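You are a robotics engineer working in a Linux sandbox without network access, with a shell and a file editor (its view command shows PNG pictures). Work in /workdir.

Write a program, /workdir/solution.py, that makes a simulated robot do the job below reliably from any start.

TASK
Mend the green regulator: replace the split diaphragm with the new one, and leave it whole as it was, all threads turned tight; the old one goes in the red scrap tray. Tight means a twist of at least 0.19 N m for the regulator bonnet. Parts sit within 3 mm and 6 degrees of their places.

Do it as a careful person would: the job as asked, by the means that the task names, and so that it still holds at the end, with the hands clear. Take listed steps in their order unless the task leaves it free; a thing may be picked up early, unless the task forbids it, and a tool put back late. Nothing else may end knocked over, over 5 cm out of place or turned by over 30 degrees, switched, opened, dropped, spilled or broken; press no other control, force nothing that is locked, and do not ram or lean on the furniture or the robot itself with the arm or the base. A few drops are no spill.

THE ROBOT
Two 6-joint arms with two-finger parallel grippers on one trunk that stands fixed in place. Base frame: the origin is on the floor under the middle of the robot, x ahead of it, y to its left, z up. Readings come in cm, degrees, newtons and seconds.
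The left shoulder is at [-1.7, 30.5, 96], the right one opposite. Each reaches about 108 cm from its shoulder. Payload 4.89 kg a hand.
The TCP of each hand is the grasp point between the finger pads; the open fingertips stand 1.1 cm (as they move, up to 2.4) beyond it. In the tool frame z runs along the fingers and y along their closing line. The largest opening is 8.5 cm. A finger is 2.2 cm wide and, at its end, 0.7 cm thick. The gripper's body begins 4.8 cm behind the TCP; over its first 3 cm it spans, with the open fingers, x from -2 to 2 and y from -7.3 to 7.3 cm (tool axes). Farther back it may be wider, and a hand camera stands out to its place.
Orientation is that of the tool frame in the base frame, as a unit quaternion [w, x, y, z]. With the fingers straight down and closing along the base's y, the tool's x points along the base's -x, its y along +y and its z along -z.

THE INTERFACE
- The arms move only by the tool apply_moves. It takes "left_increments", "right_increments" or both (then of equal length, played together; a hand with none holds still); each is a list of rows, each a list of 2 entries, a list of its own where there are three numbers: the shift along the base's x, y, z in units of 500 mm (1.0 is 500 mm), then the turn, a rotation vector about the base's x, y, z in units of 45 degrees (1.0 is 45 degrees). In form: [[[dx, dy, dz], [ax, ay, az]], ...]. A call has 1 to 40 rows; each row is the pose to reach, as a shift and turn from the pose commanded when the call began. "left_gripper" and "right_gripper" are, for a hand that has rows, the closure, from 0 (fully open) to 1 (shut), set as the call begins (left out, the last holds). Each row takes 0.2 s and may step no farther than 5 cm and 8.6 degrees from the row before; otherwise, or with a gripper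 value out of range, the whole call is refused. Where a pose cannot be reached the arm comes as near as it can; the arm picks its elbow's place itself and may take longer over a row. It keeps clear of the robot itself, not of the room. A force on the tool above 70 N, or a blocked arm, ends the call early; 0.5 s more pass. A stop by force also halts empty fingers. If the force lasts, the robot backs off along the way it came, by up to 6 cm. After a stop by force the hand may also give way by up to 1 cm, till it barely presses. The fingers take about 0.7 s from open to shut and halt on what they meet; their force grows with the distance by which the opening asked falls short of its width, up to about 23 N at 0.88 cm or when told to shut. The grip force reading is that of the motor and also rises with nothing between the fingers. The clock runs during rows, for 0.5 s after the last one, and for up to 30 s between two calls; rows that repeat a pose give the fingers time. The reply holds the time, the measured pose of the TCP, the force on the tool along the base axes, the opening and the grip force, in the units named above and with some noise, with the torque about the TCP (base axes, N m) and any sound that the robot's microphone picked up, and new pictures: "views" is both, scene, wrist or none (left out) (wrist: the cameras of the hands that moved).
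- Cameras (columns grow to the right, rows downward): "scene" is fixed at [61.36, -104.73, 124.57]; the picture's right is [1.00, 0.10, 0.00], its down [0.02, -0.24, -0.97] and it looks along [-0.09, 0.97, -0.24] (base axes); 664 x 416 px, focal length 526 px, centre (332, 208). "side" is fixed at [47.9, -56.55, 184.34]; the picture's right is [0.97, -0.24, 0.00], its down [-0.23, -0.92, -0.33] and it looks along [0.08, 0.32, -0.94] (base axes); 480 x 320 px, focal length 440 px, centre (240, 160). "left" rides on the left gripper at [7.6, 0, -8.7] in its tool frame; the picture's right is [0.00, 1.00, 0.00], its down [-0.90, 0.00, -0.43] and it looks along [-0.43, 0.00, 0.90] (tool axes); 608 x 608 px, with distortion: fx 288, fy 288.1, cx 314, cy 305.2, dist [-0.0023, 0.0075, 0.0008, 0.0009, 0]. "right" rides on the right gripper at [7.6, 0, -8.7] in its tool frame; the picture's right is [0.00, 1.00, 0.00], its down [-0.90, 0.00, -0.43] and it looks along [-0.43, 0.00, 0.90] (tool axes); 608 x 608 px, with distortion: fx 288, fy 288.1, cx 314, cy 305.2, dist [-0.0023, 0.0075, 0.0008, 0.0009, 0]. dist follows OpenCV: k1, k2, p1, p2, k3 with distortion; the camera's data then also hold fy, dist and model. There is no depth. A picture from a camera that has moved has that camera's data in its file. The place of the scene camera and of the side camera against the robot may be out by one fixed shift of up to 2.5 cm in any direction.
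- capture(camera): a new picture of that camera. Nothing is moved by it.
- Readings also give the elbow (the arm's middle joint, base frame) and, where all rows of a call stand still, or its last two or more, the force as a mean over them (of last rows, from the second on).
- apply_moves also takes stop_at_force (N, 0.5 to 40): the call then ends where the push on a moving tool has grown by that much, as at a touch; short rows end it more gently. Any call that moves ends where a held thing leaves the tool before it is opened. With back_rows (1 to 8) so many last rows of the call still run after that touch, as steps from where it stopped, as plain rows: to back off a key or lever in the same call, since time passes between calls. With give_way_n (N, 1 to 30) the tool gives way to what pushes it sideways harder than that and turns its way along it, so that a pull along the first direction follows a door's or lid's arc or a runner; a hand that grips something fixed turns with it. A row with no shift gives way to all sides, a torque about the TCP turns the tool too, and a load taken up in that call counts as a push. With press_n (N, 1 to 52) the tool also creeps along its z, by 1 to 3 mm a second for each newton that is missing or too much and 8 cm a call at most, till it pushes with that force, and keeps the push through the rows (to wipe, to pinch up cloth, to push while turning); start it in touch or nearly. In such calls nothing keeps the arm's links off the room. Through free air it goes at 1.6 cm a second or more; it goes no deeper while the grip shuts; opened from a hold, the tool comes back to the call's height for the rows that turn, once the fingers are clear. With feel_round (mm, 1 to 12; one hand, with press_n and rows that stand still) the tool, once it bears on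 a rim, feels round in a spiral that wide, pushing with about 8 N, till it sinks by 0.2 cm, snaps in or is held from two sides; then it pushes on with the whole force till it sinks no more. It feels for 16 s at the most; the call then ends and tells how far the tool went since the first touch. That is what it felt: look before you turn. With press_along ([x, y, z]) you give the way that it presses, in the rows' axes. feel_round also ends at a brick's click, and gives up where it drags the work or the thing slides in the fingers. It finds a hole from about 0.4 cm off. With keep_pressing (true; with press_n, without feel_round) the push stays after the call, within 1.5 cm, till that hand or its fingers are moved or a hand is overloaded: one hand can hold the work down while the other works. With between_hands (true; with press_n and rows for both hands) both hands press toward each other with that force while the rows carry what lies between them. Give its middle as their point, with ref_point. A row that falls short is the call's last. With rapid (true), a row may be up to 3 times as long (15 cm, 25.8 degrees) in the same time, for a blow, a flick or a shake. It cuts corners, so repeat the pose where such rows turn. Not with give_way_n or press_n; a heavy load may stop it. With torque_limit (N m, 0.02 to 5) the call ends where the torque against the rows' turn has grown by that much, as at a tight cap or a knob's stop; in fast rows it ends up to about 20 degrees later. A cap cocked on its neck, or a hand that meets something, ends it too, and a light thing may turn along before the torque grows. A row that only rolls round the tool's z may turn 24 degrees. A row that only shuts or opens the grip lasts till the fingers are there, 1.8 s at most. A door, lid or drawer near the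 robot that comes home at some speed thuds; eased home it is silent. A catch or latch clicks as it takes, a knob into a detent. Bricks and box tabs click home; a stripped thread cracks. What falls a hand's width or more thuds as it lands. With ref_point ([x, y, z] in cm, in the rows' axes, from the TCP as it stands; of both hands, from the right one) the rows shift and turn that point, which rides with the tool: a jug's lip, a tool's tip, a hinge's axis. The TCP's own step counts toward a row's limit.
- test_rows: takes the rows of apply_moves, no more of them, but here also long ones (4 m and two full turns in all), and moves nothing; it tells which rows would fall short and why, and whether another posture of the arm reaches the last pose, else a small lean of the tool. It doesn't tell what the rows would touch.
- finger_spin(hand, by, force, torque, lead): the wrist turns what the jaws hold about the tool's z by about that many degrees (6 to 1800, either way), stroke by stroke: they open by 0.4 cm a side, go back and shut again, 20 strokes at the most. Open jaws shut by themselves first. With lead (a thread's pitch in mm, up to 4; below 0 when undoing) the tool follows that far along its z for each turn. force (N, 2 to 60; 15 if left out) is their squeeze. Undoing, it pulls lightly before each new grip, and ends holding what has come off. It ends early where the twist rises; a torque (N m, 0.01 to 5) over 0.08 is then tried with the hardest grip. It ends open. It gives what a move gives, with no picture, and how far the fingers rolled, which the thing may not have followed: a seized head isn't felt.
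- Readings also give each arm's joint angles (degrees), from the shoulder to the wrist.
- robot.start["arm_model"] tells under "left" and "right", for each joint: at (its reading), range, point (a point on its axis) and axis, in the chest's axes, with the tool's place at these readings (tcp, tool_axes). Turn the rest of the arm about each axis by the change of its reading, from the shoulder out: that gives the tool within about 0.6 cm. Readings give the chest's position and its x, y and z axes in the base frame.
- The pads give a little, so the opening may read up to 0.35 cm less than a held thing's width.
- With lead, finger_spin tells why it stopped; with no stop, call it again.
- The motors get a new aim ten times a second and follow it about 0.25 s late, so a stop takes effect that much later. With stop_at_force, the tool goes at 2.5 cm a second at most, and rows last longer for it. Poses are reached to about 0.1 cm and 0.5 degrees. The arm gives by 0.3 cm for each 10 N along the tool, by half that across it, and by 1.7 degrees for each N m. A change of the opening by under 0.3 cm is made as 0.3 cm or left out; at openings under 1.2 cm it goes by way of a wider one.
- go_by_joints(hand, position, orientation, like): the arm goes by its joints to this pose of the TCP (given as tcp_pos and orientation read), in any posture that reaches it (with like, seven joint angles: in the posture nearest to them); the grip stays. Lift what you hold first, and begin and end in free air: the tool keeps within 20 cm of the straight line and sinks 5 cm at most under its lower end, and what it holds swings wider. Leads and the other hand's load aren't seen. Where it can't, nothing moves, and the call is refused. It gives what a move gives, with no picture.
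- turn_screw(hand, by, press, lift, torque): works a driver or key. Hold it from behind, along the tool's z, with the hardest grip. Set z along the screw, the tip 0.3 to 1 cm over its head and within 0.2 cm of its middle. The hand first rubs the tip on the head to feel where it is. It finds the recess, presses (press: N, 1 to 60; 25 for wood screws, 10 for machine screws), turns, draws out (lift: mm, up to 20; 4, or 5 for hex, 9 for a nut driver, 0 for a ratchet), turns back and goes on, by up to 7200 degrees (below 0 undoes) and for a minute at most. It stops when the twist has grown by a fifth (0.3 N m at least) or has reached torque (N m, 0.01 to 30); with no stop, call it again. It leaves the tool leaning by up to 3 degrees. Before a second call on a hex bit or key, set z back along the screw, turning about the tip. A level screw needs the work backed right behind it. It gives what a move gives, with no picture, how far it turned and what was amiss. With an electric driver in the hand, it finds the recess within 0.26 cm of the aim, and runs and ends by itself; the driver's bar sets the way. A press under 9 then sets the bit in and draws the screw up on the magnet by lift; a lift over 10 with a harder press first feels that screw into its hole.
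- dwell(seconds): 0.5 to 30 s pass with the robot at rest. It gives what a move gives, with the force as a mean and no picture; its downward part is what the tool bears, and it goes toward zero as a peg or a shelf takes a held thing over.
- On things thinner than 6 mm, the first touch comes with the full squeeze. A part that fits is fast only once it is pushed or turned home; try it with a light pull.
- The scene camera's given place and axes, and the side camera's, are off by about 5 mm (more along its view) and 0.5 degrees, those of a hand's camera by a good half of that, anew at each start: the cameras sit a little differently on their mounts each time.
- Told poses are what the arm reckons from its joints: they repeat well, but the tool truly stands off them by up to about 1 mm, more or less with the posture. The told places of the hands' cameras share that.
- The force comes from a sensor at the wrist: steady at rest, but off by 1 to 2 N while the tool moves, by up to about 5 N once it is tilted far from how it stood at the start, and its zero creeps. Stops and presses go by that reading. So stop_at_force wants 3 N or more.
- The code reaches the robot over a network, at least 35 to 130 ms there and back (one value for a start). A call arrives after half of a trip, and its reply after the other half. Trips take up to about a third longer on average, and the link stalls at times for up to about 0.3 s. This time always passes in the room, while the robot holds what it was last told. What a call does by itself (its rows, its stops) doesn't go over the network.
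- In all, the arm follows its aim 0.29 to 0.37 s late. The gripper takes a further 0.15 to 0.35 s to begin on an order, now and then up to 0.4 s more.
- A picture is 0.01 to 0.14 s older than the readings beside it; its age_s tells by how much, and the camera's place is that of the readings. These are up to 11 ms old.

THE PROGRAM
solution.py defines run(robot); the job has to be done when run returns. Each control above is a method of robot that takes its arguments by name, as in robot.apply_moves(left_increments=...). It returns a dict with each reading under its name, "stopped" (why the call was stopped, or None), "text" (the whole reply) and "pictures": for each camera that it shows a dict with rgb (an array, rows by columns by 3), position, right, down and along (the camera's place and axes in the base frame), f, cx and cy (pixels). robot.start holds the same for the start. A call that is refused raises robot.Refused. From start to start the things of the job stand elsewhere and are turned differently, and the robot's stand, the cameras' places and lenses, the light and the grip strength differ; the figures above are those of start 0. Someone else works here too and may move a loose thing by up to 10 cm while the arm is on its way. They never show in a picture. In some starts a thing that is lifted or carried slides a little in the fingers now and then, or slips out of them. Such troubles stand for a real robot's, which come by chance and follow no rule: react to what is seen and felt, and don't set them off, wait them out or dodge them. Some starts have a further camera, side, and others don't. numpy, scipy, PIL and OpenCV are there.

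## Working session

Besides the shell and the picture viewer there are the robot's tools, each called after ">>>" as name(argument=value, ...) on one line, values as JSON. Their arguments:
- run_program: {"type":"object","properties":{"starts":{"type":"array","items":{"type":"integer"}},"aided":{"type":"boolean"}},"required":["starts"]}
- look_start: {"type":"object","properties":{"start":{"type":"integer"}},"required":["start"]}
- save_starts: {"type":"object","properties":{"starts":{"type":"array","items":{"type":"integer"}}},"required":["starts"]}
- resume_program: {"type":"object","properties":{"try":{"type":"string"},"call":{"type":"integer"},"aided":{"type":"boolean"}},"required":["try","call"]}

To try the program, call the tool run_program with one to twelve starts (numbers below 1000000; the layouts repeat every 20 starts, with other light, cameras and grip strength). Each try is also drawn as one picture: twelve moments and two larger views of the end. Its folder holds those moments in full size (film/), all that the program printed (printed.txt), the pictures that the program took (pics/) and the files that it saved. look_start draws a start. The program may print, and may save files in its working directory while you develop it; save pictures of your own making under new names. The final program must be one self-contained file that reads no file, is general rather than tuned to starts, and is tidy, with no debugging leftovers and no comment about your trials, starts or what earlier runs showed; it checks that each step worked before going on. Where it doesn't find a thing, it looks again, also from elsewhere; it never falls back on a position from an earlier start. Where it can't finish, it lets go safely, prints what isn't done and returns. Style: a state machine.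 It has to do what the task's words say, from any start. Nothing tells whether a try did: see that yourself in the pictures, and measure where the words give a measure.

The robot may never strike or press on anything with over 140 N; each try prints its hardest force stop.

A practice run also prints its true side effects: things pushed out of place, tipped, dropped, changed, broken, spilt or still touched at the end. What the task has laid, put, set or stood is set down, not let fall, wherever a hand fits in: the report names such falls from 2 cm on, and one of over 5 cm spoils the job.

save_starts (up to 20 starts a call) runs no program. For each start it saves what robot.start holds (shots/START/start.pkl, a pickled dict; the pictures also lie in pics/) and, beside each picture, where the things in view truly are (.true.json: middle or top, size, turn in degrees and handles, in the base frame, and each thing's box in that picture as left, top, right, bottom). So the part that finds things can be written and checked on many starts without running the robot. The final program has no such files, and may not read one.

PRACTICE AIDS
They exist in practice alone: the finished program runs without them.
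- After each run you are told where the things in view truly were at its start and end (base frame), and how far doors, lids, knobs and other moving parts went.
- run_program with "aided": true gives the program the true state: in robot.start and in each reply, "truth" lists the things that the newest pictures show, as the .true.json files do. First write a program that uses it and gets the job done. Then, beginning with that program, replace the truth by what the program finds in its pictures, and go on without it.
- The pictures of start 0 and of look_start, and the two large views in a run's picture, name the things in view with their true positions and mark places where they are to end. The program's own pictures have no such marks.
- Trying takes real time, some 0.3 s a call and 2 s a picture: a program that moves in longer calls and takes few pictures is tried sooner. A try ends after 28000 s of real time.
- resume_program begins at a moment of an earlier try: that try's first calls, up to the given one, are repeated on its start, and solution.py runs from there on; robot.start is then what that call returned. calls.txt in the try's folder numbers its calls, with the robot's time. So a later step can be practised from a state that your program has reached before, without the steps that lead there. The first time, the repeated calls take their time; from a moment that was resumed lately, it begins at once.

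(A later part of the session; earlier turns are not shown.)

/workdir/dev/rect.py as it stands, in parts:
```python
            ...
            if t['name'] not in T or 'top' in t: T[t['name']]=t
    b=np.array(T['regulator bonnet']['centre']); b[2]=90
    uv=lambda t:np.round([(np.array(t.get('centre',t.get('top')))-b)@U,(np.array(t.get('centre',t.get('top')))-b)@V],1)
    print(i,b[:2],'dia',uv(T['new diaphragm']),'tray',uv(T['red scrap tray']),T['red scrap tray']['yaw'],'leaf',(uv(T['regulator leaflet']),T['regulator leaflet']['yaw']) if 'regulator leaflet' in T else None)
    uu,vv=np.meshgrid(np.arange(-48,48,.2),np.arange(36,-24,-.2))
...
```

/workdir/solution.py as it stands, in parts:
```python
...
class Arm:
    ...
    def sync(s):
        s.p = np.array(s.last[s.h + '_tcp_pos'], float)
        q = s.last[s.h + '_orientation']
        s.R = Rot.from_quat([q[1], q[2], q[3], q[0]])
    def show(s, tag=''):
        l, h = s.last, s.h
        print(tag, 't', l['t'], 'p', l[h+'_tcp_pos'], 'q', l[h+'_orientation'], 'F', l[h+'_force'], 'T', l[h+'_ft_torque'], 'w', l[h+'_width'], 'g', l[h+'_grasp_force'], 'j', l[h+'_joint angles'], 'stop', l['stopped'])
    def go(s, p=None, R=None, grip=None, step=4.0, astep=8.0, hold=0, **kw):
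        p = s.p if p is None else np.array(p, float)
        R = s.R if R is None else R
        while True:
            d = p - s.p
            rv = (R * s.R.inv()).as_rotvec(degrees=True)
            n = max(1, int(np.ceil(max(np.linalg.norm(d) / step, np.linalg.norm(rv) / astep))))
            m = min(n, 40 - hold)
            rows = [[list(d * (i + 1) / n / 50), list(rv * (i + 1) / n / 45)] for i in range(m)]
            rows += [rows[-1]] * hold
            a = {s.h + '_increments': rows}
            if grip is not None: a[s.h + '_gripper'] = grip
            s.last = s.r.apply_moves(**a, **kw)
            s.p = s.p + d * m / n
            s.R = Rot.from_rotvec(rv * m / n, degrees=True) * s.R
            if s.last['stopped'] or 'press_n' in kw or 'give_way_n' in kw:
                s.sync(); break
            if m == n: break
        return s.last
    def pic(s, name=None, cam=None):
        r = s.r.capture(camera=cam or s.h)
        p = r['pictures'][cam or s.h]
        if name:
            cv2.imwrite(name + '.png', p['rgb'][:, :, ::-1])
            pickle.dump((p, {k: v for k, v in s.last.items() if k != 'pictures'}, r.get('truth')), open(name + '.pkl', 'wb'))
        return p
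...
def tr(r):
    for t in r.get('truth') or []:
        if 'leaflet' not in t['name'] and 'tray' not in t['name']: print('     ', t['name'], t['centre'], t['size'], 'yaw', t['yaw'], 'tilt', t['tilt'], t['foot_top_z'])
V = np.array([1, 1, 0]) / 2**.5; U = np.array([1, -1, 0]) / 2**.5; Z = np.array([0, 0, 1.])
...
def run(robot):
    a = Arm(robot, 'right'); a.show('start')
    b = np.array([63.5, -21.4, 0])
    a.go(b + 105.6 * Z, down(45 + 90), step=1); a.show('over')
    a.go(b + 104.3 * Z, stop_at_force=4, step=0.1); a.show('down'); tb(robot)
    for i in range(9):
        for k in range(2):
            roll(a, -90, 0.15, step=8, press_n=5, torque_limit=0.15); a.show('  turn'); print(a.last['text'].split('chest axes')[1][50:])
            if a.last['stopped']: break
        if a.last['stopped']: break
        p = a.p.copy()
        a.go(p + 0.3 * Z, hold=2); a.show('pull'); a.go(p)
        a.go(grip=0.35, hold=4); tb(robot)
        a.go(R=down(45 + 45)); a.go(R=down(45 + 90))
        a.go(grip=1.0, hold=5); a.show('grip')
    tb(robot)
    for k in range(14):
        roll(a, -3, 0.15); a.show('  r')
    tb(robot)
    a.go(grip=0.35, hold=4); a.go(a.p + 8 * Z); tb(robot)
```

View /workdir/dev/a.png

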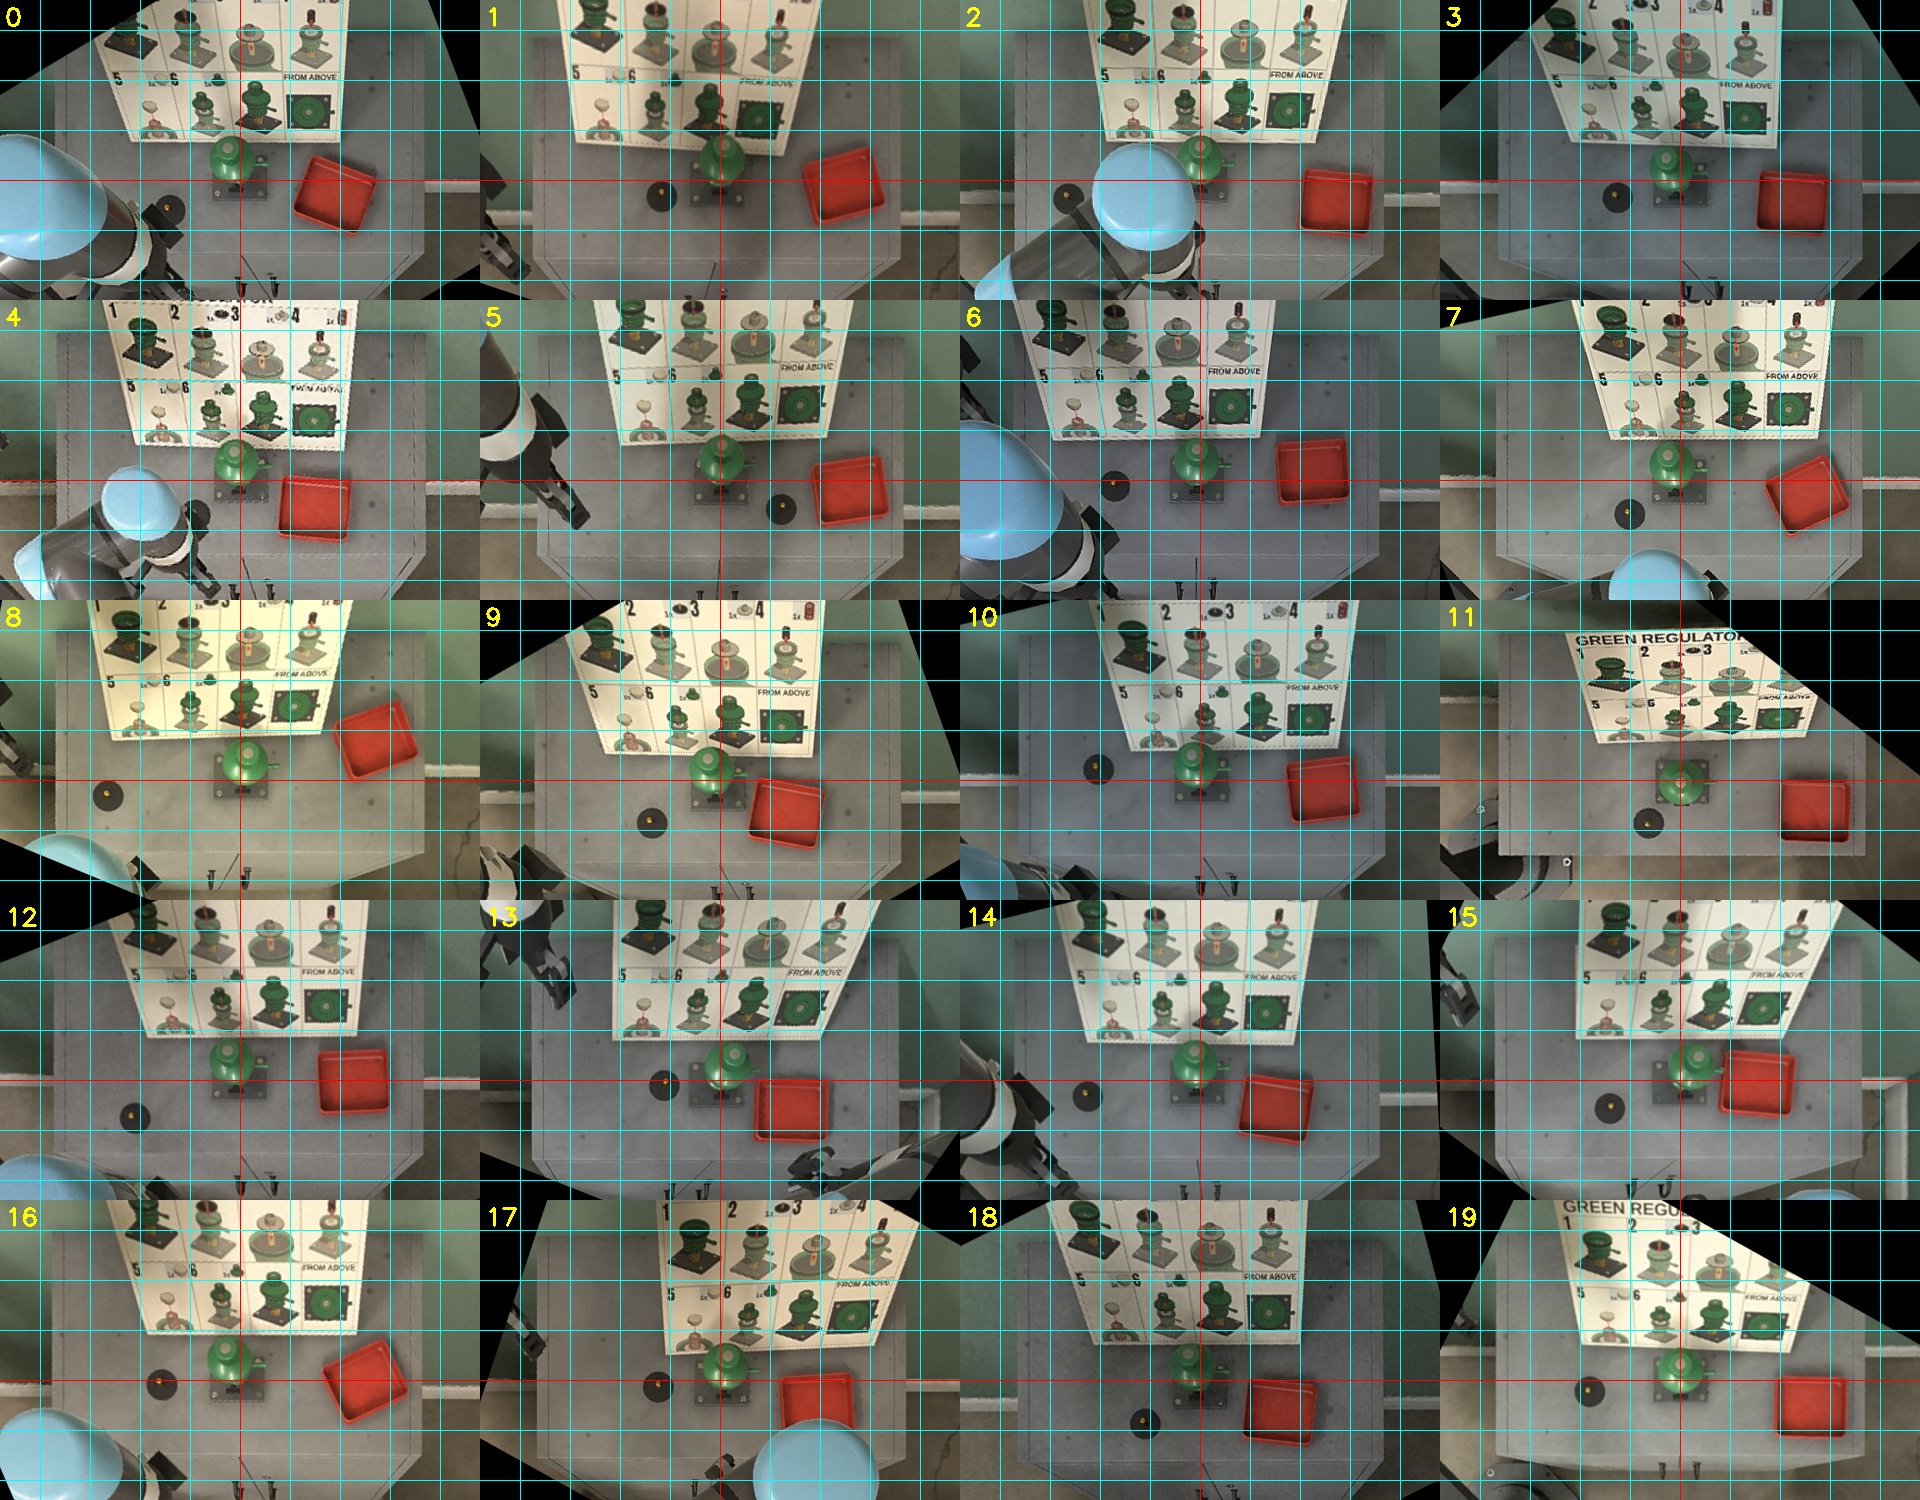

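```bash
cd /workdir; cat > dev/aided.py <<'E'
import numpy as np, cv2, pickle
from scipy.spatial.transform import Rotation as Rot
V = np.array([1, 1, 0]) / 2**.5; U = np.array([1, -1, 0]) / 2**.5; Z = np.array([0, 0, 1.])
def down(yaw, tilt=0.0):
    return Rot.from_euler('z', yaw, degrees=True) * Rot.from_euler('y', 180 - tilt, degrees=True)
def cl(w): return float(np.clip((8.5 - w) / 8.5, 0, 1))
class Arm:
    def __init__(s, robot, hand):
        s.r, s.h, s.last, s.n, s.T = robot, hand, robot.start, 0, {}
        s.note(robot.start)
    def note(s, r):
        for t in r.get('truth') or []:
            if 'top' in t: s.T['traytop'] = t
            else:
                o = s.T.get(t['name'])
                if o is not None and (np.abs(np.subtract(o['centre'], t['centre'])).max() > 0.15 or abs(o['tilt'] - t['tilt']) > 1):
                    print('      truth', t['name'], t['centre'], 'tilt', t['tilt'], 'yaw', t['yaw'], t['foot_top_z'], 'tcp', s.p)
                s.T[t['name']] = t
    @property
    def p(s): return np.array(s.last[s.h + '_tcp_pos'], float)
    @property
    def R(s):
        q = s.last[s.h + '_orientation']; return Rot.from_quat([q[1], q[2], q[3], q[0]])
    @property
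    def w(s): return s.last[s.h + '_width']
    def show(s, tag=''):
        l, h = s.last, s.h
        print(tag, 't', l['t'], 'p', l[h+'_tcp_pos'], 'F', l[h+'_force'], 'T', l[h+'_ft_torque'], 'w', l[h+'_width'], 'g', l[h+'_grasp_force'], 'j7', l[h+'_joint angles'][6], 'stop', (l['stopped'] or '')[:70], l['text'].split('chest axes')[1].split('\n', 1)[1:] if not l['stopped'] else [x for x in l['text'].split('\n') if 'sound' in x or 'heard' in x])
    def rel(s, d=(0, 0, 0), rv=(0, 0, 0), grip=None, step=4.0, astep=8.0, hold=0, **kw):
        d, rv = np.array(d, float), np.array(rv, float)
        n = max(1, int(np.ceil(max(np.linalg.norm(d) / step, np.linalg.norm(rv) / astep))))
        rows = [[list(d * (i + 1) / n / 50), list(rv * (i + 1) / n / 45)] for i in range(n)]
        rows += [rows[-1]] * hold
        a = {s.h + '_increments': rows}
        if grip is not None: a[s.h + '_gripper'] = grip
        s.last = s.r.apply_moves(**a, **kw)
        if 'sound' in s.last['text'] or 'thud' in s.last['text']: print('SOUND', [x for x in s.last['text'].split('\n') if 'sound' in x or 'thud' in x])
        return s.last
    def go(s, p, R=None, fine=False, **kw):
        R = s.R if R is None else R
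        s.rel(p - s.p, (R * s.R.inv()).as_rotvec(degrees=True), **kw)
        if fine:
            e = [np.round(np.linalg.norm(p - s.p), 3)]
            for i in range(3):
                if np.linalg.norm(p - s.p) < 0.035: break
                s.rel(p - s.p, (R * s.R.inv()).as_rotvec(degrees=True)); e.append(np.round(np.linalg.norm(p - s.p), 3))
            print('   fine', *e, 'ang', np.round(np.degrees((R * s.R.inv()).magnitude()), 2))
    def pic(s, name, cam=None):
        r = s.r.capture(camera=cam or s.h); s.note(r)
        s.n += 1
        pickle.dump((r['pictures'][cam or s.h], {k: v for k, v in r.items() if k not in ('pictures', 'truth')}, dict(s.T), s.h), open('%03d_%s.pkl' % (s.n, name), 'wb'))
    def xy(s, name): return np.array(s.T[name]['centre'][:2] + [0.0])

PARTS = {'regulator bonnet': (5.4, 5.8, 3.96), 'spring button': (3.15, 4.2, 2.66), 'range spring': (3.8, 4.0, 2.47), 'pressure plate': (2.7, 3.2, 1.69), 'split diaphragm': (2.9, 2.6, 1.0), 'new diaphragm': (2.9, 2.6, 1.0)}
SEAT = {'regulator bonnet': 99.35, 'spring button': 101.8, 'range spring': 99.2, 'pressure plate': 99.0, 'split diaphragm': 98.8, 'new diaphragm': 98.8}
class Lost(Exception): pass
def run(robot):
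    T = {t['name']: t for t in robot.start['truth']}
    b = np.array(T['regulator bonnet']['centre'][:2] + [0.0])
    hand = 'left' if b[1] > 0 else 'right'
    idle = Arm(robot, 'right' if hand == 'left' else 'left')
    base = np.array([6, 42 if idle.h == 'left' else -42, 0.]); d = (idle.p - base) * [1, 1, 0]
    idle.go(base + 29 * d / np.linalg.norm(d) + 128 * Z); idle.show('idle')
    a = Arm(robot, hand); R = down(45)
    a.go(b + 122 * Z - 2 * V, R); a.pic('survey')
    a.go(b + 120 * Z - 18 * U); a.pic('survey')
    a.go(b + 120 * Z + 12 * U); a.pic('survey')
    for yaw, z in ((45, 112), (135, 107), (-45, 107), (45, 107)):
        a.go(b + z * Z, down(yaw)); a.pic('cal')
    def yaw_at(q):
        d = (b - q)[:2]
        if np.linalg.norm(d) > 14 or np.linalg.norm(d) < 1: return R
        return down(np.clip(np.degrees(np.arctan2(d[1], d[0])), -30, 120))
    def spot(name):
        best = None
        for u in np.arange(-31, 31, 1.):
            for v in np.arange(-10, 2, 1.):
                q = b + u * U + v * V
                r = 4.2 if 'bonnet' in name else 2.2
                c = [np.linalg.norm(q - b) - 7 - r, v + 15 - r + 0.5, 5 - v - r, np.linalg.norm(q[:2] - a.T['traytop']['top'][:2]) - 10 - r]
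                c += [np.linalg.norm(q - a.xy(n)) - r - a.T[n]['size'][0] / 2 for n in PARTS if n in a.T and n != name and a.T[n]['centre'][2] < 95]
                sc = min(min(c), 3.5) - 0.02 * abs(u) * (-0.5 if 'bonnet' in name else 1)
                if best is None or sc > best[0]: best = sc, q
        return best[1]
    def held(name, tag):
        if abs(a.w - PARTS[name][2]) > 0.3:
            a.show('LOST ' + name + ' ' + tag); a.pic('lost'); a.pic('lostscene', 'scene'); raise Lost
    def pick(name):
        zg, w, _ = PARTS[name]
        for k in range(4):
            q = a.xy(name); foot = a.T[name]['foot_top_z'][0]
            a.go(a.p * [1, 1, 0] + 110 * Z); a.go(q + 110 * Z, yaw_at(q), grip=cl(w)); a.pic('far_' + name)
            if np.linalg.norm(a.xy(name) - q) > 0.3: print('MOVED far'); continue
            if a.T[name]['tilt'] > 10: print('TILTED'); raise RuntimeError('tilted')
            a.go(q + (foot + zg + 4) * Z, yaw_at(q)); a.pic('near_' + name)
            if np.linalg.norm(a.xy(name) - q) > 0.3: print('MOVED near'); continue
            q = a.xy(name)
            a.go(q + (foot + zg) * Z, yaw_at(q), step=1.5, fine=True); a.pic('at_' + name)
            if np.linalg.norm(a.xy(name) - q) > 0.3: print('MOVED at'); continue
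            a.rel(grip=1.0, hold=4); a.show('grip ' + name)
            a.rel(2.5 * Z, step=0.8); a.pic('lift_' + name); held(name, 'lift')
            return
    def put(name, q, foot):
        zg, w, _ = PARTS[name]
        a.go(a.p * [1, 1, 0] + (104.5 + zg) * Z); held(name, 'up')
        Rq = yaw_at(q)
        if 'split' in name:
            s = np.array([6, 42 if hand == 'left' else -42, 0.]); d = q - s; r = np.linalg.norm(d)
            q = s + d * min(r, 87.5) / r
            a.go(s + d * min(r, 82) / r + 105 * Z, Rq); a.show('way')
        else:
            a.go(q + (104.5 + zg) * Z, Rq); held(name, 'carry')
        a.go(q + (foot + zg + (2.8 if foot > 95 else 0.6)) * Z, Rq, fine=foot > 95); a.pic('over_' + name); held(name, 'over')
        if foot > 95: a.go(q + (foot + zg + 0.5) * Z, Rq, stop_at_force=3, step=0.3); a.show('  in')
        a.rel((foot + zg - 0.5 - a.p[2]) * Z, stop_at_force=3, step=0.12); a.show('set %s (%.2f)' % (name, a.p[2] - foot - zg)); held(name, 'set')
        if 'bonnet' in name and foot > 95: return
        a.rel(grip=cl(w), hold=3); a.rel(4 * Z, step=1.5); a.pic('after_' + name)
    def transfer(name, to):
        for k in range(4):
            try:
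                if k or 'bonnet' not in name or to == 'seat': pick(name)
                q, foot = {'seat': (b, SEAT[name]), 'tray': (np.array(a.T['traytop']['top'][:2] + [0]), 90.4)}.get(to) or (spot(name), 90)
                put(name, q, foot); return
            except Lost: pass
    j7 = lambda: a.last[hand + '_joint angles'][6]
    sg = 1 if hand == 'left' else -1      # joint change for a counter-clockwise turn
    def roll(deg, lead=0.0, **kw): a.rel(Z * lead * deg / 360, Z * deg, astep=kw.pop('astep', 22), **kw)
    a.go(b + 104.3 * Z, R, grip=cl(5.8), fine=True); a.pic('at_regulator bonnet')
    for i in range(7):
        roll((-150 * sg - j7()) * sg)
        a.go(b + (104.3 + 0.12 * min(i, 4)) * Z, down(a.R.as_euler('ZYX', degrees=True)[0] + 180), fine=True)
        a.rel(grip=1.0, hold=4); a.show('grip')
        if i == 0:
            for k in range(5): roll(8, astep=4); a.show('  break')
            roll(260, 0.15)
        else: roll(300, 0.15)
        a.show('rolled')
        z = a.p[2]; a.rel(0.3 * Z, hold=2); a.show('pull')
        if a.p[2] - z > 0.2: break
        a.rel(-0.3 * Z); a.rel(grip=cl(5.8), hold=3)
    a.rel(2 * Z, step=0.7); a.rel(3 * Z); roll(-(j7() - (a.last[hand + '_joint angles'][0] - 45) * (1 if hand == 'right' else 1)) * sg * 1.0 if hand == 'right' else -(j7() - a.last[hand + '_joint angles'][0] - 45))
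    a.show('back'); a.pic('lift_regulator bonnet')
    transfer('regulator bonnet', 'park')
    a.go(a.p * [1, 1, 0] + 110 * Z); a.go(b + 110 * Z + 3 * V, R); a.pic('stack')
    for n in ('spring button', 'range spring', 'pressure plate'): transfer(n, 'park')
    transfer('split diaphragm', 'tray')
    a.go(a.p * [1, 1, 0] + 102 * Z); a.go(b + 110 * Z + 3 * V, R); a.pic('stack')
    a.go(b + 120 * Z - 12 * U); a.pic('survey')
    for n in ('new diaphragm', 'pressure plate', 'range spring', 'spring button', 'regulator bonnet'): transfer(n, 'seat')
    for i in range(7):
        room = 150 + sg * j7()
        if room > 20:
            roll(-room, 0.15, astep=8, press_n=4, torque_limit=0.12); a.show('turn')
            if a.last['stopped']: break
        a.rel(grip=cl(5.8), hold=3)
        roll((150 * sg - j7()) * sg)
        a.go(b + 104.4 * Z, down(a.R.as_euler('ZYX', degrees=True)[0] + 180), fine=True)
        a.rel(grip=1.0, hold=4); a.show('grip')
    for k in range(12):
        roll(-2.5); a.show('  r')
        if a.last[hand + '_ft_torque'][2] > 0.3: break
    a.rel(grip=cl(5.8), hold=3); a.rel(10 * Z); a.pic('end')
E
cp dev/aided.py solution.py; python3 - <<'E'
import pickle
for i in (1,5,18):
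    s=pickle.load(open(f'/workdir/shots/{i}/start.pkl','rb')); print(s['left_joint angles'],s['left_orientation'],s['arm_model']['left']['axis'])
E
```

```text
[-12.1, -25.3, 0.0, 82.3, 57.0, 90.0, -12.1] [0.0, 0.0, 1.0, 0.0] [[0.0, 0.0, -1.0], [-0.2093, 0.9778, 0.0], [0.0, 0.0, 0.0], [-0.2093, 0.9778, 0.0], [0.2093, -0.9778, 0.0], [0.9778, 0.2093, 0.0004], [-0.0004, 0.0, 1.0]]
[-7.8, -12.5, 0.0, 81.1, 68.6, 90.0, -7.7] [0.0, -0.001, 1.0, 0.0] [[0.0, 0.0, -1.0], [-0.1351, 0.9908, 0.0], [0.0, 0.0, 0.0], [-0.1351, 0.9908, 0.0], [0.1351, -0.9908, 0.0], [0.9908, 0.1351, 0.0], [0.0, 0.0001, 1.0]]
[-12.4, -16.9, 0.0, 87.5, 70.5, 90.1, -12.5] [-0.001, 0.001, 1.0, 0.0] [[0.0, 0.0, -1.0], [-0.2152, 0.9766, 0.0], [0.0, 0.0, 0.0], [-0.2152, 0.9766, 0.0], [0.2152, -0.9766, 0.0], [0.9766, 0.2152, -0.0021], [0.0024, -0.0009, 1.0]]
```

>>> run_program(starts=[1,2,4,8,11,13], aided=true)

```text
start 1: the program ran to its end; ended at 405 s after 311 calls; force stops 0; side effects: none; picture: runs/009_start1/film.png
truly, at the start (base frame, cm): new diaphragm middle [64.5, 37.9, 91.2], turned 24.0 degrees; regulator bonnet middle [74.1, 31.7, 101.5], turned -45.0 degrees; red scrap tray top [90.8, 13.0, 90.4], turned -30.0 degrees
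truly, at the end (base frame, cm): new diaphragm middle [74.1, 31.7, 100.0], turned 98.0 degrees; regulator bonnet middle [74.1, 31.7, 101.5], turned -25.0 degrees; split diaphragm middle [88.8, 13.7, 91.6], turned -45.0 degrees; red scrap tray top [90.8, 13.0, 90.4], turned -30.0 degrees; regulator leaflet middle [81.0, 48.3, 103.3], turned -49.0 degrees; red scrap tray middle [90.8, 13.0, 91.5], turned -30.0 degrees
08] F [1.0, 0.8, 0.7] T [-0.08, 0.17, 0.06] w 2.69 g 34.1 j7 42.1 stop stopped in row 6 (left hand): the force on the tool changed by as much []
      truth spring button [74.1, 31.7, 102.6] tilt 0 yaw -46.0 [101.8, 103.4] tcp [ 74.14  31.69 109.1 ]
   fine 0.065 0.118 0.088 0.046 ang 0.34
grip regulator bonnet t 317.0 p [47.22, 48.69, 95.38] F [1.2, -0.1, 1.2] T [-0.04, 0.22, 0.0] w 3.91 g 33.8 j7 16.9 stop  []
      truth regulator bonnet [47.2, 48.7, 95.1] tilt 0 yaw -33.0 [92.5, 97.7] tcp [47.26 48.71 97.91]
   fine 0.037 0.121 0.112 0.036 ang 0.23
      truth regulator bonnet [74.1, 31.7, 104.8] tilt 0 yaw -33.0 [102.1, 107.4] tcp [ 74.12  31.7  107.58]
  in t 327.9 p [74.14, 31.72, 105.19] F [1.1, -0.3, -0.9] T [0.06, 0.17, 0.02] w 3.89 g 33.6 j7 42.4 stop  []
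set regulator bonnet (0.02) t 329.6 p [74.15, 31.69, 104.77] F [0.9, 0.5, 0.9] T [-0.06, 0.12, 0.04] w 3.89 g 34.0 j7 42.4 stop stopped in row 6 (left hand): the force on the tool changed by as much []
turn t 335.6 p [74.08, 31.63, 104.67] F [-0.5, -2.7, 1.1] T [-0.02, 0.13, 0.08] w 3.89 g 33.7 j7 -150.3 stop  []
   fine 0.045 0.093 0.097 0.095 ang 0.34
grip t 348.1 p [74.08, 31.68, 104.53] F [-1.9, -0.6, 0.2] T [-0.07, 0.19, 0.05] w 3.91 g 33.5 j7 150.8 stop  []
turn t 356.3 p [74.09, 31.66, 104.41] F [-0.5, -3.1, 2.7] T [-0.02, 0.22, 0.07] w 3.91 g 34.5 j7 -150.0 stop  []
   fine 0.11 0.124 0.073 0.104 ang 0.53
grip t 367.9 p [74.02, 31.73, 104.39] F [2.1, 1.1, 0.2] T [-0.08, 0.28, 0.01] w 3.96 g 33.7 j7 150.1 stop  []
turn t 378.2 p [74.06, 31.64, 104.24] F [-0.7, -3.0, 4.3] T [0.06, 0.21, 0.06] w 3.96 g 33.6 j7 -149.7 stop  []
   fine 0.063 0.063 0.045 0.036 ang 0.36
grip t 390.0 p [74.11, 31.66, 104.4] F [1.3, 0.6, 0.7] T [-0.04, 0.2, 0.06] w 3.89 g 33.8 j7 150.0 stop  []
turn t 397.8 p [74.11, 31.64, 104.29] F [2.0, 0.4, 1.5] T [-0.04, 0.19, -0.17] w 3.89 g 33.8 j7 -122.0 stop stopped in row 37 (left hand): the torque grew by the amount asked; th []
  r t 398.8 p [74.11, 31.64, 104.29] F [1.3, -0.4, -0.4] T [0.07, 0.19, 0.25] w 3.89 g 33.2 j7 -124.0 stop  []
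  r t 399.7 p [74.11, 31.64, 104.29] F [1.6, 0.0, -0.1] T [-0.02, 0.24, 0.28] w 3.89 g 34.0 j7 -126.4 stop  []
  r t 400.5 p [74.11, 31.65, 104.29] F [1.4, 0.3, -0.4] T [-0.05, 0.24, 0.3] w 3.89 g 33.6 j7 -128.6 stop  []
  r t 401.4 p [74.11, 31.65, 104.29] F [1.0, 0.9, 0.5] T [-0.13, 0.17, 0.33] w 3.89 g 33.8 j7 -131.3 stop  []
      truth regulator bonnet [74.1, 31.7, 101.5] tilt 0 yaw -25.0 [98.9, 104.1] tcp [ 74.09  31.66 114.32]

start 2: the program crashed; ended at 327 s after 272 calls; force stops 0; side effects: none; picture: runs/009_start2/film.png
truly, at the start (base frame, cm): new diaphragm middle [45.5, -1.9, 91.2], turned 158.0 degrees; regulator bonnet middle [67.0, -17.8, 101.5], turned -45.0 degrees; red scrap tray top [82.4, -40.6, 90.4], turned -50.0 degrees
truly, at the end (base frame, cm): new diaphragm middle [67.0, -17.7, 100.0], turned 158.0 degrees; pressure plate middle [67.0, -17.7, 99.7], turned -39.0 degrees; range spring middle [67.0, -17.7, 100.9], turned -45.0 degrees; spring button middle [76.3, -33.1, 91.1], turned 2.0 degrees; regulator bonnet middle [50.7, -11.4, 92.6], turned -35.0 degrees; split diaphragm middle [82.2, -39.5, 91.6], turned -42.0 degrees; red scrap tray top [83.8, -41.4, 90.4], turned -46.0 degrees; red scrap tray middle [83.8, -41.4, 91.5], turned -46.0 degrees; regulator leaflet middle [80.7, -7.3, 103.3], turned -45.0 degrees
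plate [67.0, -17.7, 99.7] tilt 0 yaw -39.0 [99.0, 100.4] tcp [ 67.02 -17.78 105.72]
   fine 0.049 0.12 0.05 0.108 ang 0.21
grip range spring t 292.9 p [54.9, -19.9, 93.76] F [0.1, -0.5, 0.0] T [0.05, 0.03, 0.02] w 2.5 g 32.1 j7 -0.3 stop  []
      truth range spring [55.0, -19.9, 94.1] tilt 0 yaw -80.0 [92.5, 95.8] tcp [ 54.95 -19.98  96.23]
   fine 0.022 ang 0.41
      truth range spring [67.0, -17.7, 103.7] tilt 1 yaw -45.0 [102.0, 105.4] tcp [ 67.   -17.79 105.82]
  in t 301.2 p [67.02, -17.85, 103.48] F [0.6, -0.6, 0.5] T [0.06, 0.08, 0.03] w 2.5 g 31.3 j7 -35.2 stop  []
set range spring (-0.04) t 303.4 p [67.0, -17.85, 102.96] F [0.9, -0.4, 0.8] T [0.08, 0.11, 0.02] w 2.5 g 31.8 j7 -35.2 stop stopped in row 8 (right hand): the force on the tool changed by as muc []
      truth range spring [67.0, -17.7, 100.9] tilt 0 yaw -45.0 [99.2, 102.5] tcp [ 67.01 -17.86 106.95]
      truth spring button [72.6, -31.9, 90.8] tilt 0 yaw -12.0 [90.0, 91.6] tcp [ 66.96 -30.49  97.06]
MOVED near
      truth spring button [76.2, -32.8, 90.8] tilt 0 yaw -12.0 [90.0, 91.6] tcp [ 72.62 -31.85 110.08]
MOVED far
   fine 1.373 0.958 0.335 0.064 ang 0.47
      truth spring button [76.4, -33.2, 91.1] tilt 47 yaw -2.0 [89.2, 92.9] tcp [ 76.24 -32.85  93.15]
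      truth split diaphragm [82.2, -39.5, 91.6] tilt 0 yaw -42.0 [90.4, 92.8] tcp [ 76.24 -32.85  93.15]
      truth red scrap tray [83.8, -41.4, 91.5] tilt 0 yaw -46.0 [90.0, 93.0] tcp [ 76.24 -32.85  93.15]
MOVED at
      truth spring button [76.3, -33.1, 91.1] tilt 50 yaw 2.0 [89.1, 93.0] tcp [ 76.41 -33.18 110.05]
TILTED
Traceback (most recent call last):
  File "solution.py", line 149, in run
    for n in ('new diaphragm', 'pressure plate', 'range spring', 'spring button', 'regulator bonnet'): transfer(n, 'seat')
                                                                                                       ~~~~~~~~^^^^^^^^^^^
  File "solution.py", line 121, in transfer
    if k or 'bonnet' not in name or to == 'seat': pick(name)
                                                  ~~~~^^^^^^
  File "solution.py", line 94, in pick
    if a.T[name]['tilt'] > 10: print('TILTED'); raise RuntimeError('tilted')
                                                ^^^^^^^^^^^^^^^^^^^^^^^^^^^^
RuntimeError: tilted

start 4: the program ran to its end; ended at 427 s after 313 calls; force stops 0; side effects: none; picture: runs/009_start4/film.png
truly, at the start (base frame, cm): new diaphragm middle [55.5, -23.3, 91.2], turned -40.0 degrees; regulator bonnet middle [67.0, -24.9, 101.5], turned -45.0 degrees; red scrap tray top [72.9, -39.9, 90.4], turned -50.0 degrees; red scrap tray middle [72.9, -39.9, 91.5], turned -50.0 degrees
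truly, at the end (base frame, cm): new diaphragm middle [66.9, -24.8, 100.0], turned 12.0 degrees; regulator bonnet middle [67.0, -24.9, 101.5], turned -25.0 degrees; split diaphragm middle [72.9, -39.9, 91.6], turned -44.0 degrees; red scrap tray top [72.9, -39.9, 90.4], turned -50.0 degrees; regulator leaflet middle [78.5, -13.6, 103.3], turned -47.0 degrees; red scrap tray middle [72.9, -39.9, 91.5], turned -50.0 degrees
e force on the tool changed by as muc []
      truth spring button [66.9, -24.9, 102.6] tilt 0 yaw -45.0 [101.8, 103.4] tcp [ 66.99 -24.89 109.03]
   fine 0.064 0.079 0.049 0.041 ang 0.12
grip regulator bonnet t 336.7 p [40.23, -7.83, 95.39] F [0.6, -1.0, 0.1] T [0.14, 0.13, -0.02] w 3.88 g 44.2 j7 -16.3 stop  []
      truth regulator bonnet [40.2, -7.8, 95.1] tilt 0 yaw -32.0 [92.5, 97.7] tcp [40.21 -7.85 97.89]
   fine 0.071 0.041 0.052 0.068 ang 0.38
      truth regulator bonnet [67.0, -24.8, 104.9] tilt 0 yaw -32.0 [102.2, 107.5] tcp [ 67.01 -24.87 107.61]
  in t 348.7 p [66.95, -24.87, 105.22] F [0.6, -0.4, -1.0] T [0.06, 0.09, 0.01] w 3.88 g 44.0 j7 -41.9 stop  []
set regulator bonnet (0.02) t 350.5 p [67.06, -24.96, 104.77] F [0.8, -1.7, -1.8] T [0.18, -0.01, 0.0] w 3.88 g 43.0 j7 -41.9 stop stopped in row 6 (right hand): the force on the tool changed by as muc []
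turn t 356.1 p [67.02, -24.96, 104.71] F [0.2, -3.7, 2.0] T [0.13, 0.12, 0.05] w 3.88 g 43.7 j7 149.9 stop  []
   fine 0.052 0.055 0.083 0.126 ang 0.25
grip t 368.5 p [67.08, -24.98, 104.49] F [0.2, -0.6, -0.1] T [0.07, 0.04, 0.01] w 3.96 g 43.0 j7 -150.0 stop  []
turn t 377.3 p [67.08, -24.93, 104.37] F [1.1, -0.6, 4.8] T [0.0, 0.16, 0.05] w 3.96 g 43.2 j7 149.8 stop  []
   fine 0.106 0.087 0.044 0.022 ang 0.11
grip t 389.4 p [66.97, -24.92, 104.38] F [-0.1, -0.4, 0.8] T [0.03, 0.02, -0.02] w 3.92 g 44.1 j7 -150.0 stop  []
turn t 398.2 p [67.0, -24.99, 104.25] F [0.4, -3.1, 4.3] T [0.07, 0.13, 0.05] w 3.92 g 43.8 j7 150.0 stop  []
   fine 0.024 ang 0.32
grip t 407.7 p [66.99, -24.93, 104.43] F [-0.1, -3.8, 0.5] T [0.1, 0.03, -0.03] w 3.88 g 43.7 j7 -150.2 stop  []
turn t 418.7 p [67.02, -25.01, 104.31] F [1.2, -0.9, 0.7] T [0.07, 0.13, -0.19] w 3.88 g 43.7 j7 122.3 stop stopped in row 37 (right hand): the torque grew by the amount asked; t []
  r t 419.7 p [67.02, -25.01, 104.31] F [0.5, -0.5, 0.4] T [0.05, 0.06, 0.18] w 3.88 g 43.7 j7 123.2 stop  []
  r t 420.6 p [67.02, -25.01, 104.31] F [0.4, -0.8, -0.1] T [0.11, 0.07, 0.23] w 3.88 g 43.4 j7 125.6 stop  []
  r t 421.6 p [67.02, -25.01, 104.31] F [0.4, -0.1, -0.3] T [0.03, 0.08, 0.26] w 3.88 g 43.6 j7 128.1 stop  []
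  r t 422.6 p [67.02, -25.0, 104.31] F [0.9, -0.1, 0.7] T [0.02, 0.14, 0.29] w 3.88 g 43.9 j7 130.7 stop  []
  r t 423.6 p [67.02, -25.0, 104.31] F [0.5, -0.4, 0.5] T [0.04, 0.08, 0.33] w 3.88 g 43.3 j7 132.9 stop  []
      truth regulator bonnet [67.0, -24.9, 101.5] tilt 0 yaw -25.0 [98.9, 104.1] tcp [ 67.03 -24.99 114.25]

start 8: the program ran to its end; ended at 434 s after 303 calls; force stops 0; side effects: none; picture: runs/009_start8/film.png
truly, at the start (base frame, cm): new diaphragm middle [45.5, 5.5, 91.2], turned 37.0 degrees; regulator bonnet middle [67.0, -10.8, 101.5], turned -45.0 degrees; red scrap tray top [90.6, -24.7, 90.4], turned -25.0 degrees
truly, at the end (base frame, cm): new diaphragm middle [67.0, -10.8, 100.0], turned 38.0 degrees; regulator bonnet middle [67.0, -10.8, 101.5], turned -56.0 degrees; split diaphragm middle [90.7, -24.7, 91.6], turned -45.0 degrees; red scrap tray top [90.6, -24.7, 90.4], turned -25.0 degrees; regulator leaflet middle [75.8, 5.5, 103.3], turned -43.0 degrees; red scrap tray middle [90.6, -24.7, 91.5], turned -25.0 degrees
t hand): the force on the tool changed by as muc []
      truth spring button [67.0, -10.8, 102.6] tilt 0 yaw -45.0 [101.8, 103.4] tcp [ 66.95 -10.83 108.97]
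   fine 0.033 ang 0.21
grip regulator bonnet t 344.8 p [50.7, -4.39, 95.45] F [-0.6, 0.2, 0.0] T [-0.1, -0.13, 0.01] w 3.89 g 24.6 j7 -18.4 stop  []
      truth regulator bonnet [50.7, -4.4, 95.1] tilt 0 yaw -60.0 [92.5, 97.7] tcp [50.71 -4.42 97.93]
   fine 0.081 0.046 0.044 0.083 ang 0.31
      truth regulator bonnet [66.9, -10.8, 104.7] tilt 0 yaw -60.0 [102.1, 107.3] tcp [ 66.93 -10.76 107.57]
  in t 356.7 p [67.04, -10.8, 105.29] F [-0.5, 0.4, -0.6] T [-0.05, -0.06, -0.01] w 3.89 g 24.7 j7 -29.4 stop  []
set regulator bonnet (0.06) t 358.5 p [67.06, -10.77, 104.81] F [-0.4, 1.2, 0.8] T [-0.09, -0.02, 0.03] w 3.89 g 24.7 j7 -29.4 stop stopped in row 6 (right hand): the force on the tool changed by as muc []
turn t 363.9 p [67.02, -10.83, 104.76] F [-0.9, 0.2, 3.2] T [0.02, -0.13, 0.04] w 3.89 g 25.1 j7 150.4 stop  []
   fine 0.058 0.075 0.089 0.055 ang 0.0
grip t 376.9 p [67.06, -10.77, 104.4] F [3.6, 1.3, 0.3] T [-0.02, 0.02, -0.01] w 3.92 g 25.1 j7 -150.3 stop  []
turn t 385.4 p [67.05, -10.77, 104.26] F [3.0, 1.9, 4.1] T [-0.18, 0.01, 0.04] w 3.92 g 25.1 j7 149.6 stop  []
   fine 0.077 0.102 0.127 0.065 ang 0.49
grip t 398.1 p [67.05, -10.76, 104.4] F [-0.1, -0.7, 0.2] T [0.05, -0.02, -0.04] w 3.97 g 24.7 j7 -149.3 stop  []
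turn t 406.5 p [67.07, -10.76, 104.29] F [0.5, 0.2, 3.2] T [-0.04, -0.06, 0.02] w 3.97 g 24.6 j7 149.8 stop  []
   fine 0.071 0.0 ang 0.52
grip t 416.9 p [67.0, -10.77, 104.41] F [-0.2, 0.6, -0.3] T [-0.08, -0.01, -0.01] w 3.89 g 24.6 j7 -150.4 stop  []
turn t 425.1 p [67.02, -10.8, 104.3] F [-0.6, 0.7, 0.8] T [-0.09, -0.06, -0.23] w 3.89 g 25.3 j7 135.5 stop stopped in row 38 (right hand): the torque grew by the amount asked; t []
  r t 426.2 p [67.02, -10.8, 104.3] F [-0.4, 0.5, 0.0] T [-0.06, -0.06, 0.2] w 3.89 g 24.2 j7 136.7 stop  []
  r t 427.2 p [67.02, -10.8, 104.3] F [-0.6, 0.5, -0.3] T [-0.06, -0.06, 0.24] w 3.89 g 24.6 j7 139.4 stop  []
  r t 428.2 p [67.01, -10.8, 104.3] F [0.0, 0.8, 0.2] T [-0.11, 0.02, 0.27] w 3.89 g 24.9 j7 141.7 stop  []
  r t 429.3 p [67.01, -10.8, 104.3] F [0.3, 0.0, 0.0] T [-0.04, 0.05, 0.3] w 3.89 g 24.4 j7 144.3 stop  []
  r t 430.4 p [67.01, -10.8, 104.3] F [-0.1, -0.1, -0.2] T [-0.02, -0.02, 0.33] w 3.89 g 25.1 j7 146.8 stop  []
      truth regulator bonnet [67.0, -10.8, 101.5] tilt 0 yaw -56.0 [98.9, 104.1] tcp [ 67.02 -10.8  114.3 ]

start 11: the program ran to its end; ended at 431 s after 316 calls; force stops 0; side effects: none; picture: runs/009_start11/film.png
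truly, at the start (base frame, cm): new diaphragm middle [56.3, -26.0, 91.2], turned 6.0 degrees; regulator bonnet middle [67.0, -24.9, 101.5], turned -45.0 degrees; red scrap tray top [81.5, -47.8, 90.4], turned -47.0 degrees
truly, at the end (base frame, cm): new diaphragm middle [67.0, -24.9, 100.0], turned 44.0 degrees; regulator bonnet middle [67.0, -24.9, 101.5], turned -25.0 degrees; split diaphragm middle [81.5, -47.8, 91.6], turned -45.0 degrees; red scrap tray top [81.5, -47.8, 90.4], turned -47.0 degrees; regulator leaflet middle [82.4, -14.6, 103.3], turned -43.0 degrees; red scrap tray middle [81.5, -47.8, 91.5], turned -47.0 degrees
l changed by as muc []
      truth spring button [67.1, -24.9, 102.6] tilt 0 yaw -45.0 [101.8, 103.4] tcp [ 67.03 -24.88 108.95]
   fine 0.066 0.079 0.072 0.062 ang 0.54
grip regulator bonnet t 340.9 p [40.2, -7.94, 95.42] F [0.0, -0.7, 0.3] T [0.06, -0.01, -0.04] w 3.87 g 21.1 j7 -16.6 stop  []
      truth regulator bonnet [40.2, -8.0, 95.1] tilt 0 yaw -30.0 [92.5, 97.7] tcp [40.18 -7.97 97.87]
   fine 0.088 0.051 0.046 0.087 ang 0.47
      truth regulator bonnet [66.9, -25.0, 104.8] tilt 0 yaw -30.0 [102.1, 107.4] tcp [ 66.94 -24.92 107.61]
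  in t 352.9 p [66.97, -24.92, 105.23] F [0.2, -0.7, -0.9] T [0.09, 0.03, -0.01] w 3.87 g 20.6 j7 -41.5 stop  []
set regulator bonnet (0.08) t 354.8 p [67.05, -24.88, 104.83] F [0.3, -0.7, 0.2] T [-0.04, -0.04, -0.04] w 3.87 g 20.7 j7 -41.4 stop stopped in row 6 (right hand): the force on the tool changed by as muc []
turn t 361.2 p [67.04, -24.87, 104.74] F [0.3, -0.6, 3.0] T [0.07, 0.03, 0.02] w 3.87 g 21.3 j7 150.2 stop  []
   fine 0.066 0.078 0.099 0.07 ang 0.25
grip t 373.9 p [66.95, -24.84, 104.43] F [0.2, -0.6, 2.9] T [0.1, 0.02, -0.01] w 3.97 g 21.0 j7 -150.2 stop  []
turn t 382.2 p [66.95, -24.93, 104.29] F [-0.4, -2.7, 2.9] T [0.08, 0.06, 0.03] w 3.97 g 20.7 j7 150.0 stop  []
   fine 0.078 0.085 0.044 0.054 ang 0.23
grip t 394.0 p [67.03, -24.85, 104.45] F [0.5, -0.4, 0.3] T [0.05, 0.06, -0.04] w 3.92 g 21.1 j7 -150.1 stop  []
turn t 402.3 p [67.02, -24.89, 104.32] F [-0.6, -0.6, 4.5] T [0.06, 0.09, 0.03] w 3.92 g 20.5 j7 150.0 stop  []
   fine 0.104 0.051 0.077 0.051 ang 0.26
grip t 414.5 p [66.98, -24.85, 104.41] F [0.9, 2.6, 0.0] T [0.04, 0.06, -0.01] w 3.87 g 20.7 j7 -150.1 stop  []
turn t 422.4 p [67.01, -24.92, 104.28] F [-0.1, 0.1, 0.6] T [0.02, 0.0, -0.19] w 3.87 g 20.7 j7 121.9 stop stopped in row 37 (right hand): the torque grew by the amount asked; t []
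  r t 423.3 p [67.01, -24.92, 104.28] F [0.3, -0.4, 0.2] T [0.06, 0.07, 0.2] w 3.87 g 20.6 j7 123.2 stop  []
  r t 424.3 p [67.01, -24.92, 104.28] F [0.2, -0.6, 0.4] T [0.08, 0.05, 0.23] w 3.87 g 21.3 j7 125.7 stop  []
  r t 425.3 p [67.01, -24.91, 104.28] F [-0.2, -0.3, 0.2] T [0.05, 0.01, 0.27] w 3.87 g 20.2 j7 128.5 stop  []
  r t 426.2 p [67.01, -24.91, 104.27] F [0.1, -0.4, 0.3] T [0.05, 0.0, 0.3] w 3.87 g 20.6 j7 130.7 stop  []
  r t 427.2 p [67.01, -24.91, 104.27] F [0.4, -0.5, 0.0] T [0.08, 0.05, 0.33] w 3.87 g 20.9 j7 133.2 stop  []
      truth regulator bonnet [67.0, -24.9, 101.5] tilt 0 yaw -25.0 [98.9, 104.1] tcp [ 67.02 -24.92 114.27]

start 13: the program ran to its end; ended at 419 s after 320 calls; force stops 0; side effects: none; picture: runs/009_start13/film.png
truly, at the start (base frame, cm): new diaphragm middle [59.7, -10.4, 91.2], turned -126.0 degrees; regulator bonnet middle [67.0, -17.8, 101.5], turned -45.0 degrees; red scrap tray top [73.1, -32.3, 90.4], turned -47.0 degrees; regulator leaflet middle [80.2, -4.6, 103.3], turned -45.0 degrees; red scrap tray middle [73.1, -32.3, 91.5], turned -47.0 degrees
truly, at the end (base frame, cm): new diaphragm middle [67.0, -17.9, 100.0], turned -52.0 degrees; regulator bonnet middle [67.0, -17.8, 101.5], turned -31.0 degrees; split diaphragm middle [73.1, -32.3, 91.6], turned -45.0 degrees; red scrap tray top [73.1, -32.3, 90.4], turned -47.0 degrees; regulator leaflet middle [80.2, -4.6, 103.3], turned -45.0 degrees; red scrap tray middle [73.1, -32.3, 91.5], turned -47.0 degrees
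 p [40.2, -0.81, 95.38] F [0.7, -0.1, -0.4] T [0.0, 0.1, 0.01] w 3.97 g 26.9 j7 -9.1 stop  []
      truth regulator bonnet [40.2, -0.9, 95.2] tilt 0 yaw -39.0 [92.6, 97.8] tcp [40.17 -0.85 97.96]
   fine 0.052 0.057 0.112 0.042 ang 0.42
      truth regulator bonnet [67.0, -17.9, 104.8] tilt 0 yaw -39.0 [102.1, 107.4] tcp [ 67.04 -17.79 107.56]
  in t 341.0 p [67.05, -17.82, 105.25] F [0.8, -0.7, -1.3] T [0.11, 0.12, 0.03] w 3.97 g 27.0 j7 -35.4 stop  []
set regulator bonnet (0.01) t 342.9 p [67.03, -17.72, 104.76] F [-0.1, 0.0, -0.2] T [0.13, 0.04, 0.02] w 3.97 g 26.9 j7 -35.4 stop stopped in row 6 (right hand): the force on the tool changed by as muc []
turn t 348.3 p [66.99, -17.79, 104.68] F [1.0, -0.4, 2.7] T [0.01, 0.16, 0.07] w 3.97 g 26.5 j7 150.0 stop  []
   fine 0.067 0.088 0.057 0.083 ang 0.53
grip t 360.8 p [66.98, -17.75, 104.35] F [0.1, 2.4, 0.1] T [0.04, 0.13, -0.01] w 3.97 g 26.8 j7 -150.8 stop  []
turn t 369.1 p [67.01, -17.76, 104.19] F [-0.6, 0.3, 4.2] T [0.02, 0.09, 0.06] w 3.97 g 26.3 j7 150.1 stop  []
   fine 0.01 ang 0.25
grip t 378.1 p [66.98, -17.75, 104.4] F [-0.8, 2.0, 0.2] T [0.05, 0.06, 0.0] w 3.97 g 27.1 j7 -150.0 stop  []
turn t 388.4 p [67.0, -17.77, 104.29] F [0.3, 0.1, 2.6] T [0.0, 0.12, 0.06] w 3.97 g 26.5 j7 150.0 stop  []
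   fine 0.055 0.076 0.062 0.07 ang 0.43
grip t 399.4 p [67.0, -17.76, 104.48] F [2.6, 4.4, 1.7] T [-0.07, 0.08, -0.01] w 3.97 g 26.9 j7 -150.3 stop  []
turn t 409.0 p [66.95, -17.88, 104.33] F [-1.2, -1.7, -0.2] T [0.01, 0.04, -0.06] w 3.89 g 25.1 j7 128.1 stop stopped in row 37 (right hand): the torque grew by the amount asked; t []
  r t 409.9 p [66.95, -17.87, 104.33] F [-3.2, -2.5, 0.0] T [0.12, 0.05, 0.15] w 3.89 g 25.0 j7 130.4 stop  []
  r t 410.8 p [66.94, -17.87, 104.32] F [-2.6, -1.9, 0.3] T [0.02, 0.12, 0.17] w 3.89 g 24.9 j7 132.8 stop  []
  r t 411.7 p [66.94, -17.86, 104.32] F [-3.0, -1.7, -0.4] T [0.02, 0.06, 0.2] w 3.89 g 24.9 j7 135.2 stop  []
  r t 412.6 p [66.94, -17.85, 104.32] F [-2.9, -1.2, -0.1] T [-0.05, 0.09, 0.22] w 3.89 g 24.5 j7 137.7 stop  []
  r t 413.5 p [66.95, -17.84, 104.32] F [-3.0, -1.5, 0.4] T [0.03, 0.08, 0.26] w 3.89 g 25.0 j7 140.0 stop  []
  r t 414.4 p [66.94, -17.84, 104.32] F [-2.2, -1.3, 0.6] T [0.0, 0.26, 0.28] w 3.89 g 24.6 j7 142.6 stop  []
  r t 415.2 p [66.95, -17.83, 104.32] F [-3.1, -1.6, 0.3] T [0.01, 0.07, 0.31] w 3.89 g 24.5 j7 145.1 stop  []
      truth regulator bonnet [67.0, -17.8, 101.5] tilt 0 yaw -31.0 [98.9, 104.1] tcp [ 66.99 -17.8  114.36]
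```

```bash
cd /workdir; ls runs
```

```text
002_start0
003_start0
004_start0
005_start0
006_start0
007_start0
008_start0
009_start1
009_start11
009_start13
009_start2
009_start4
009_start8
```

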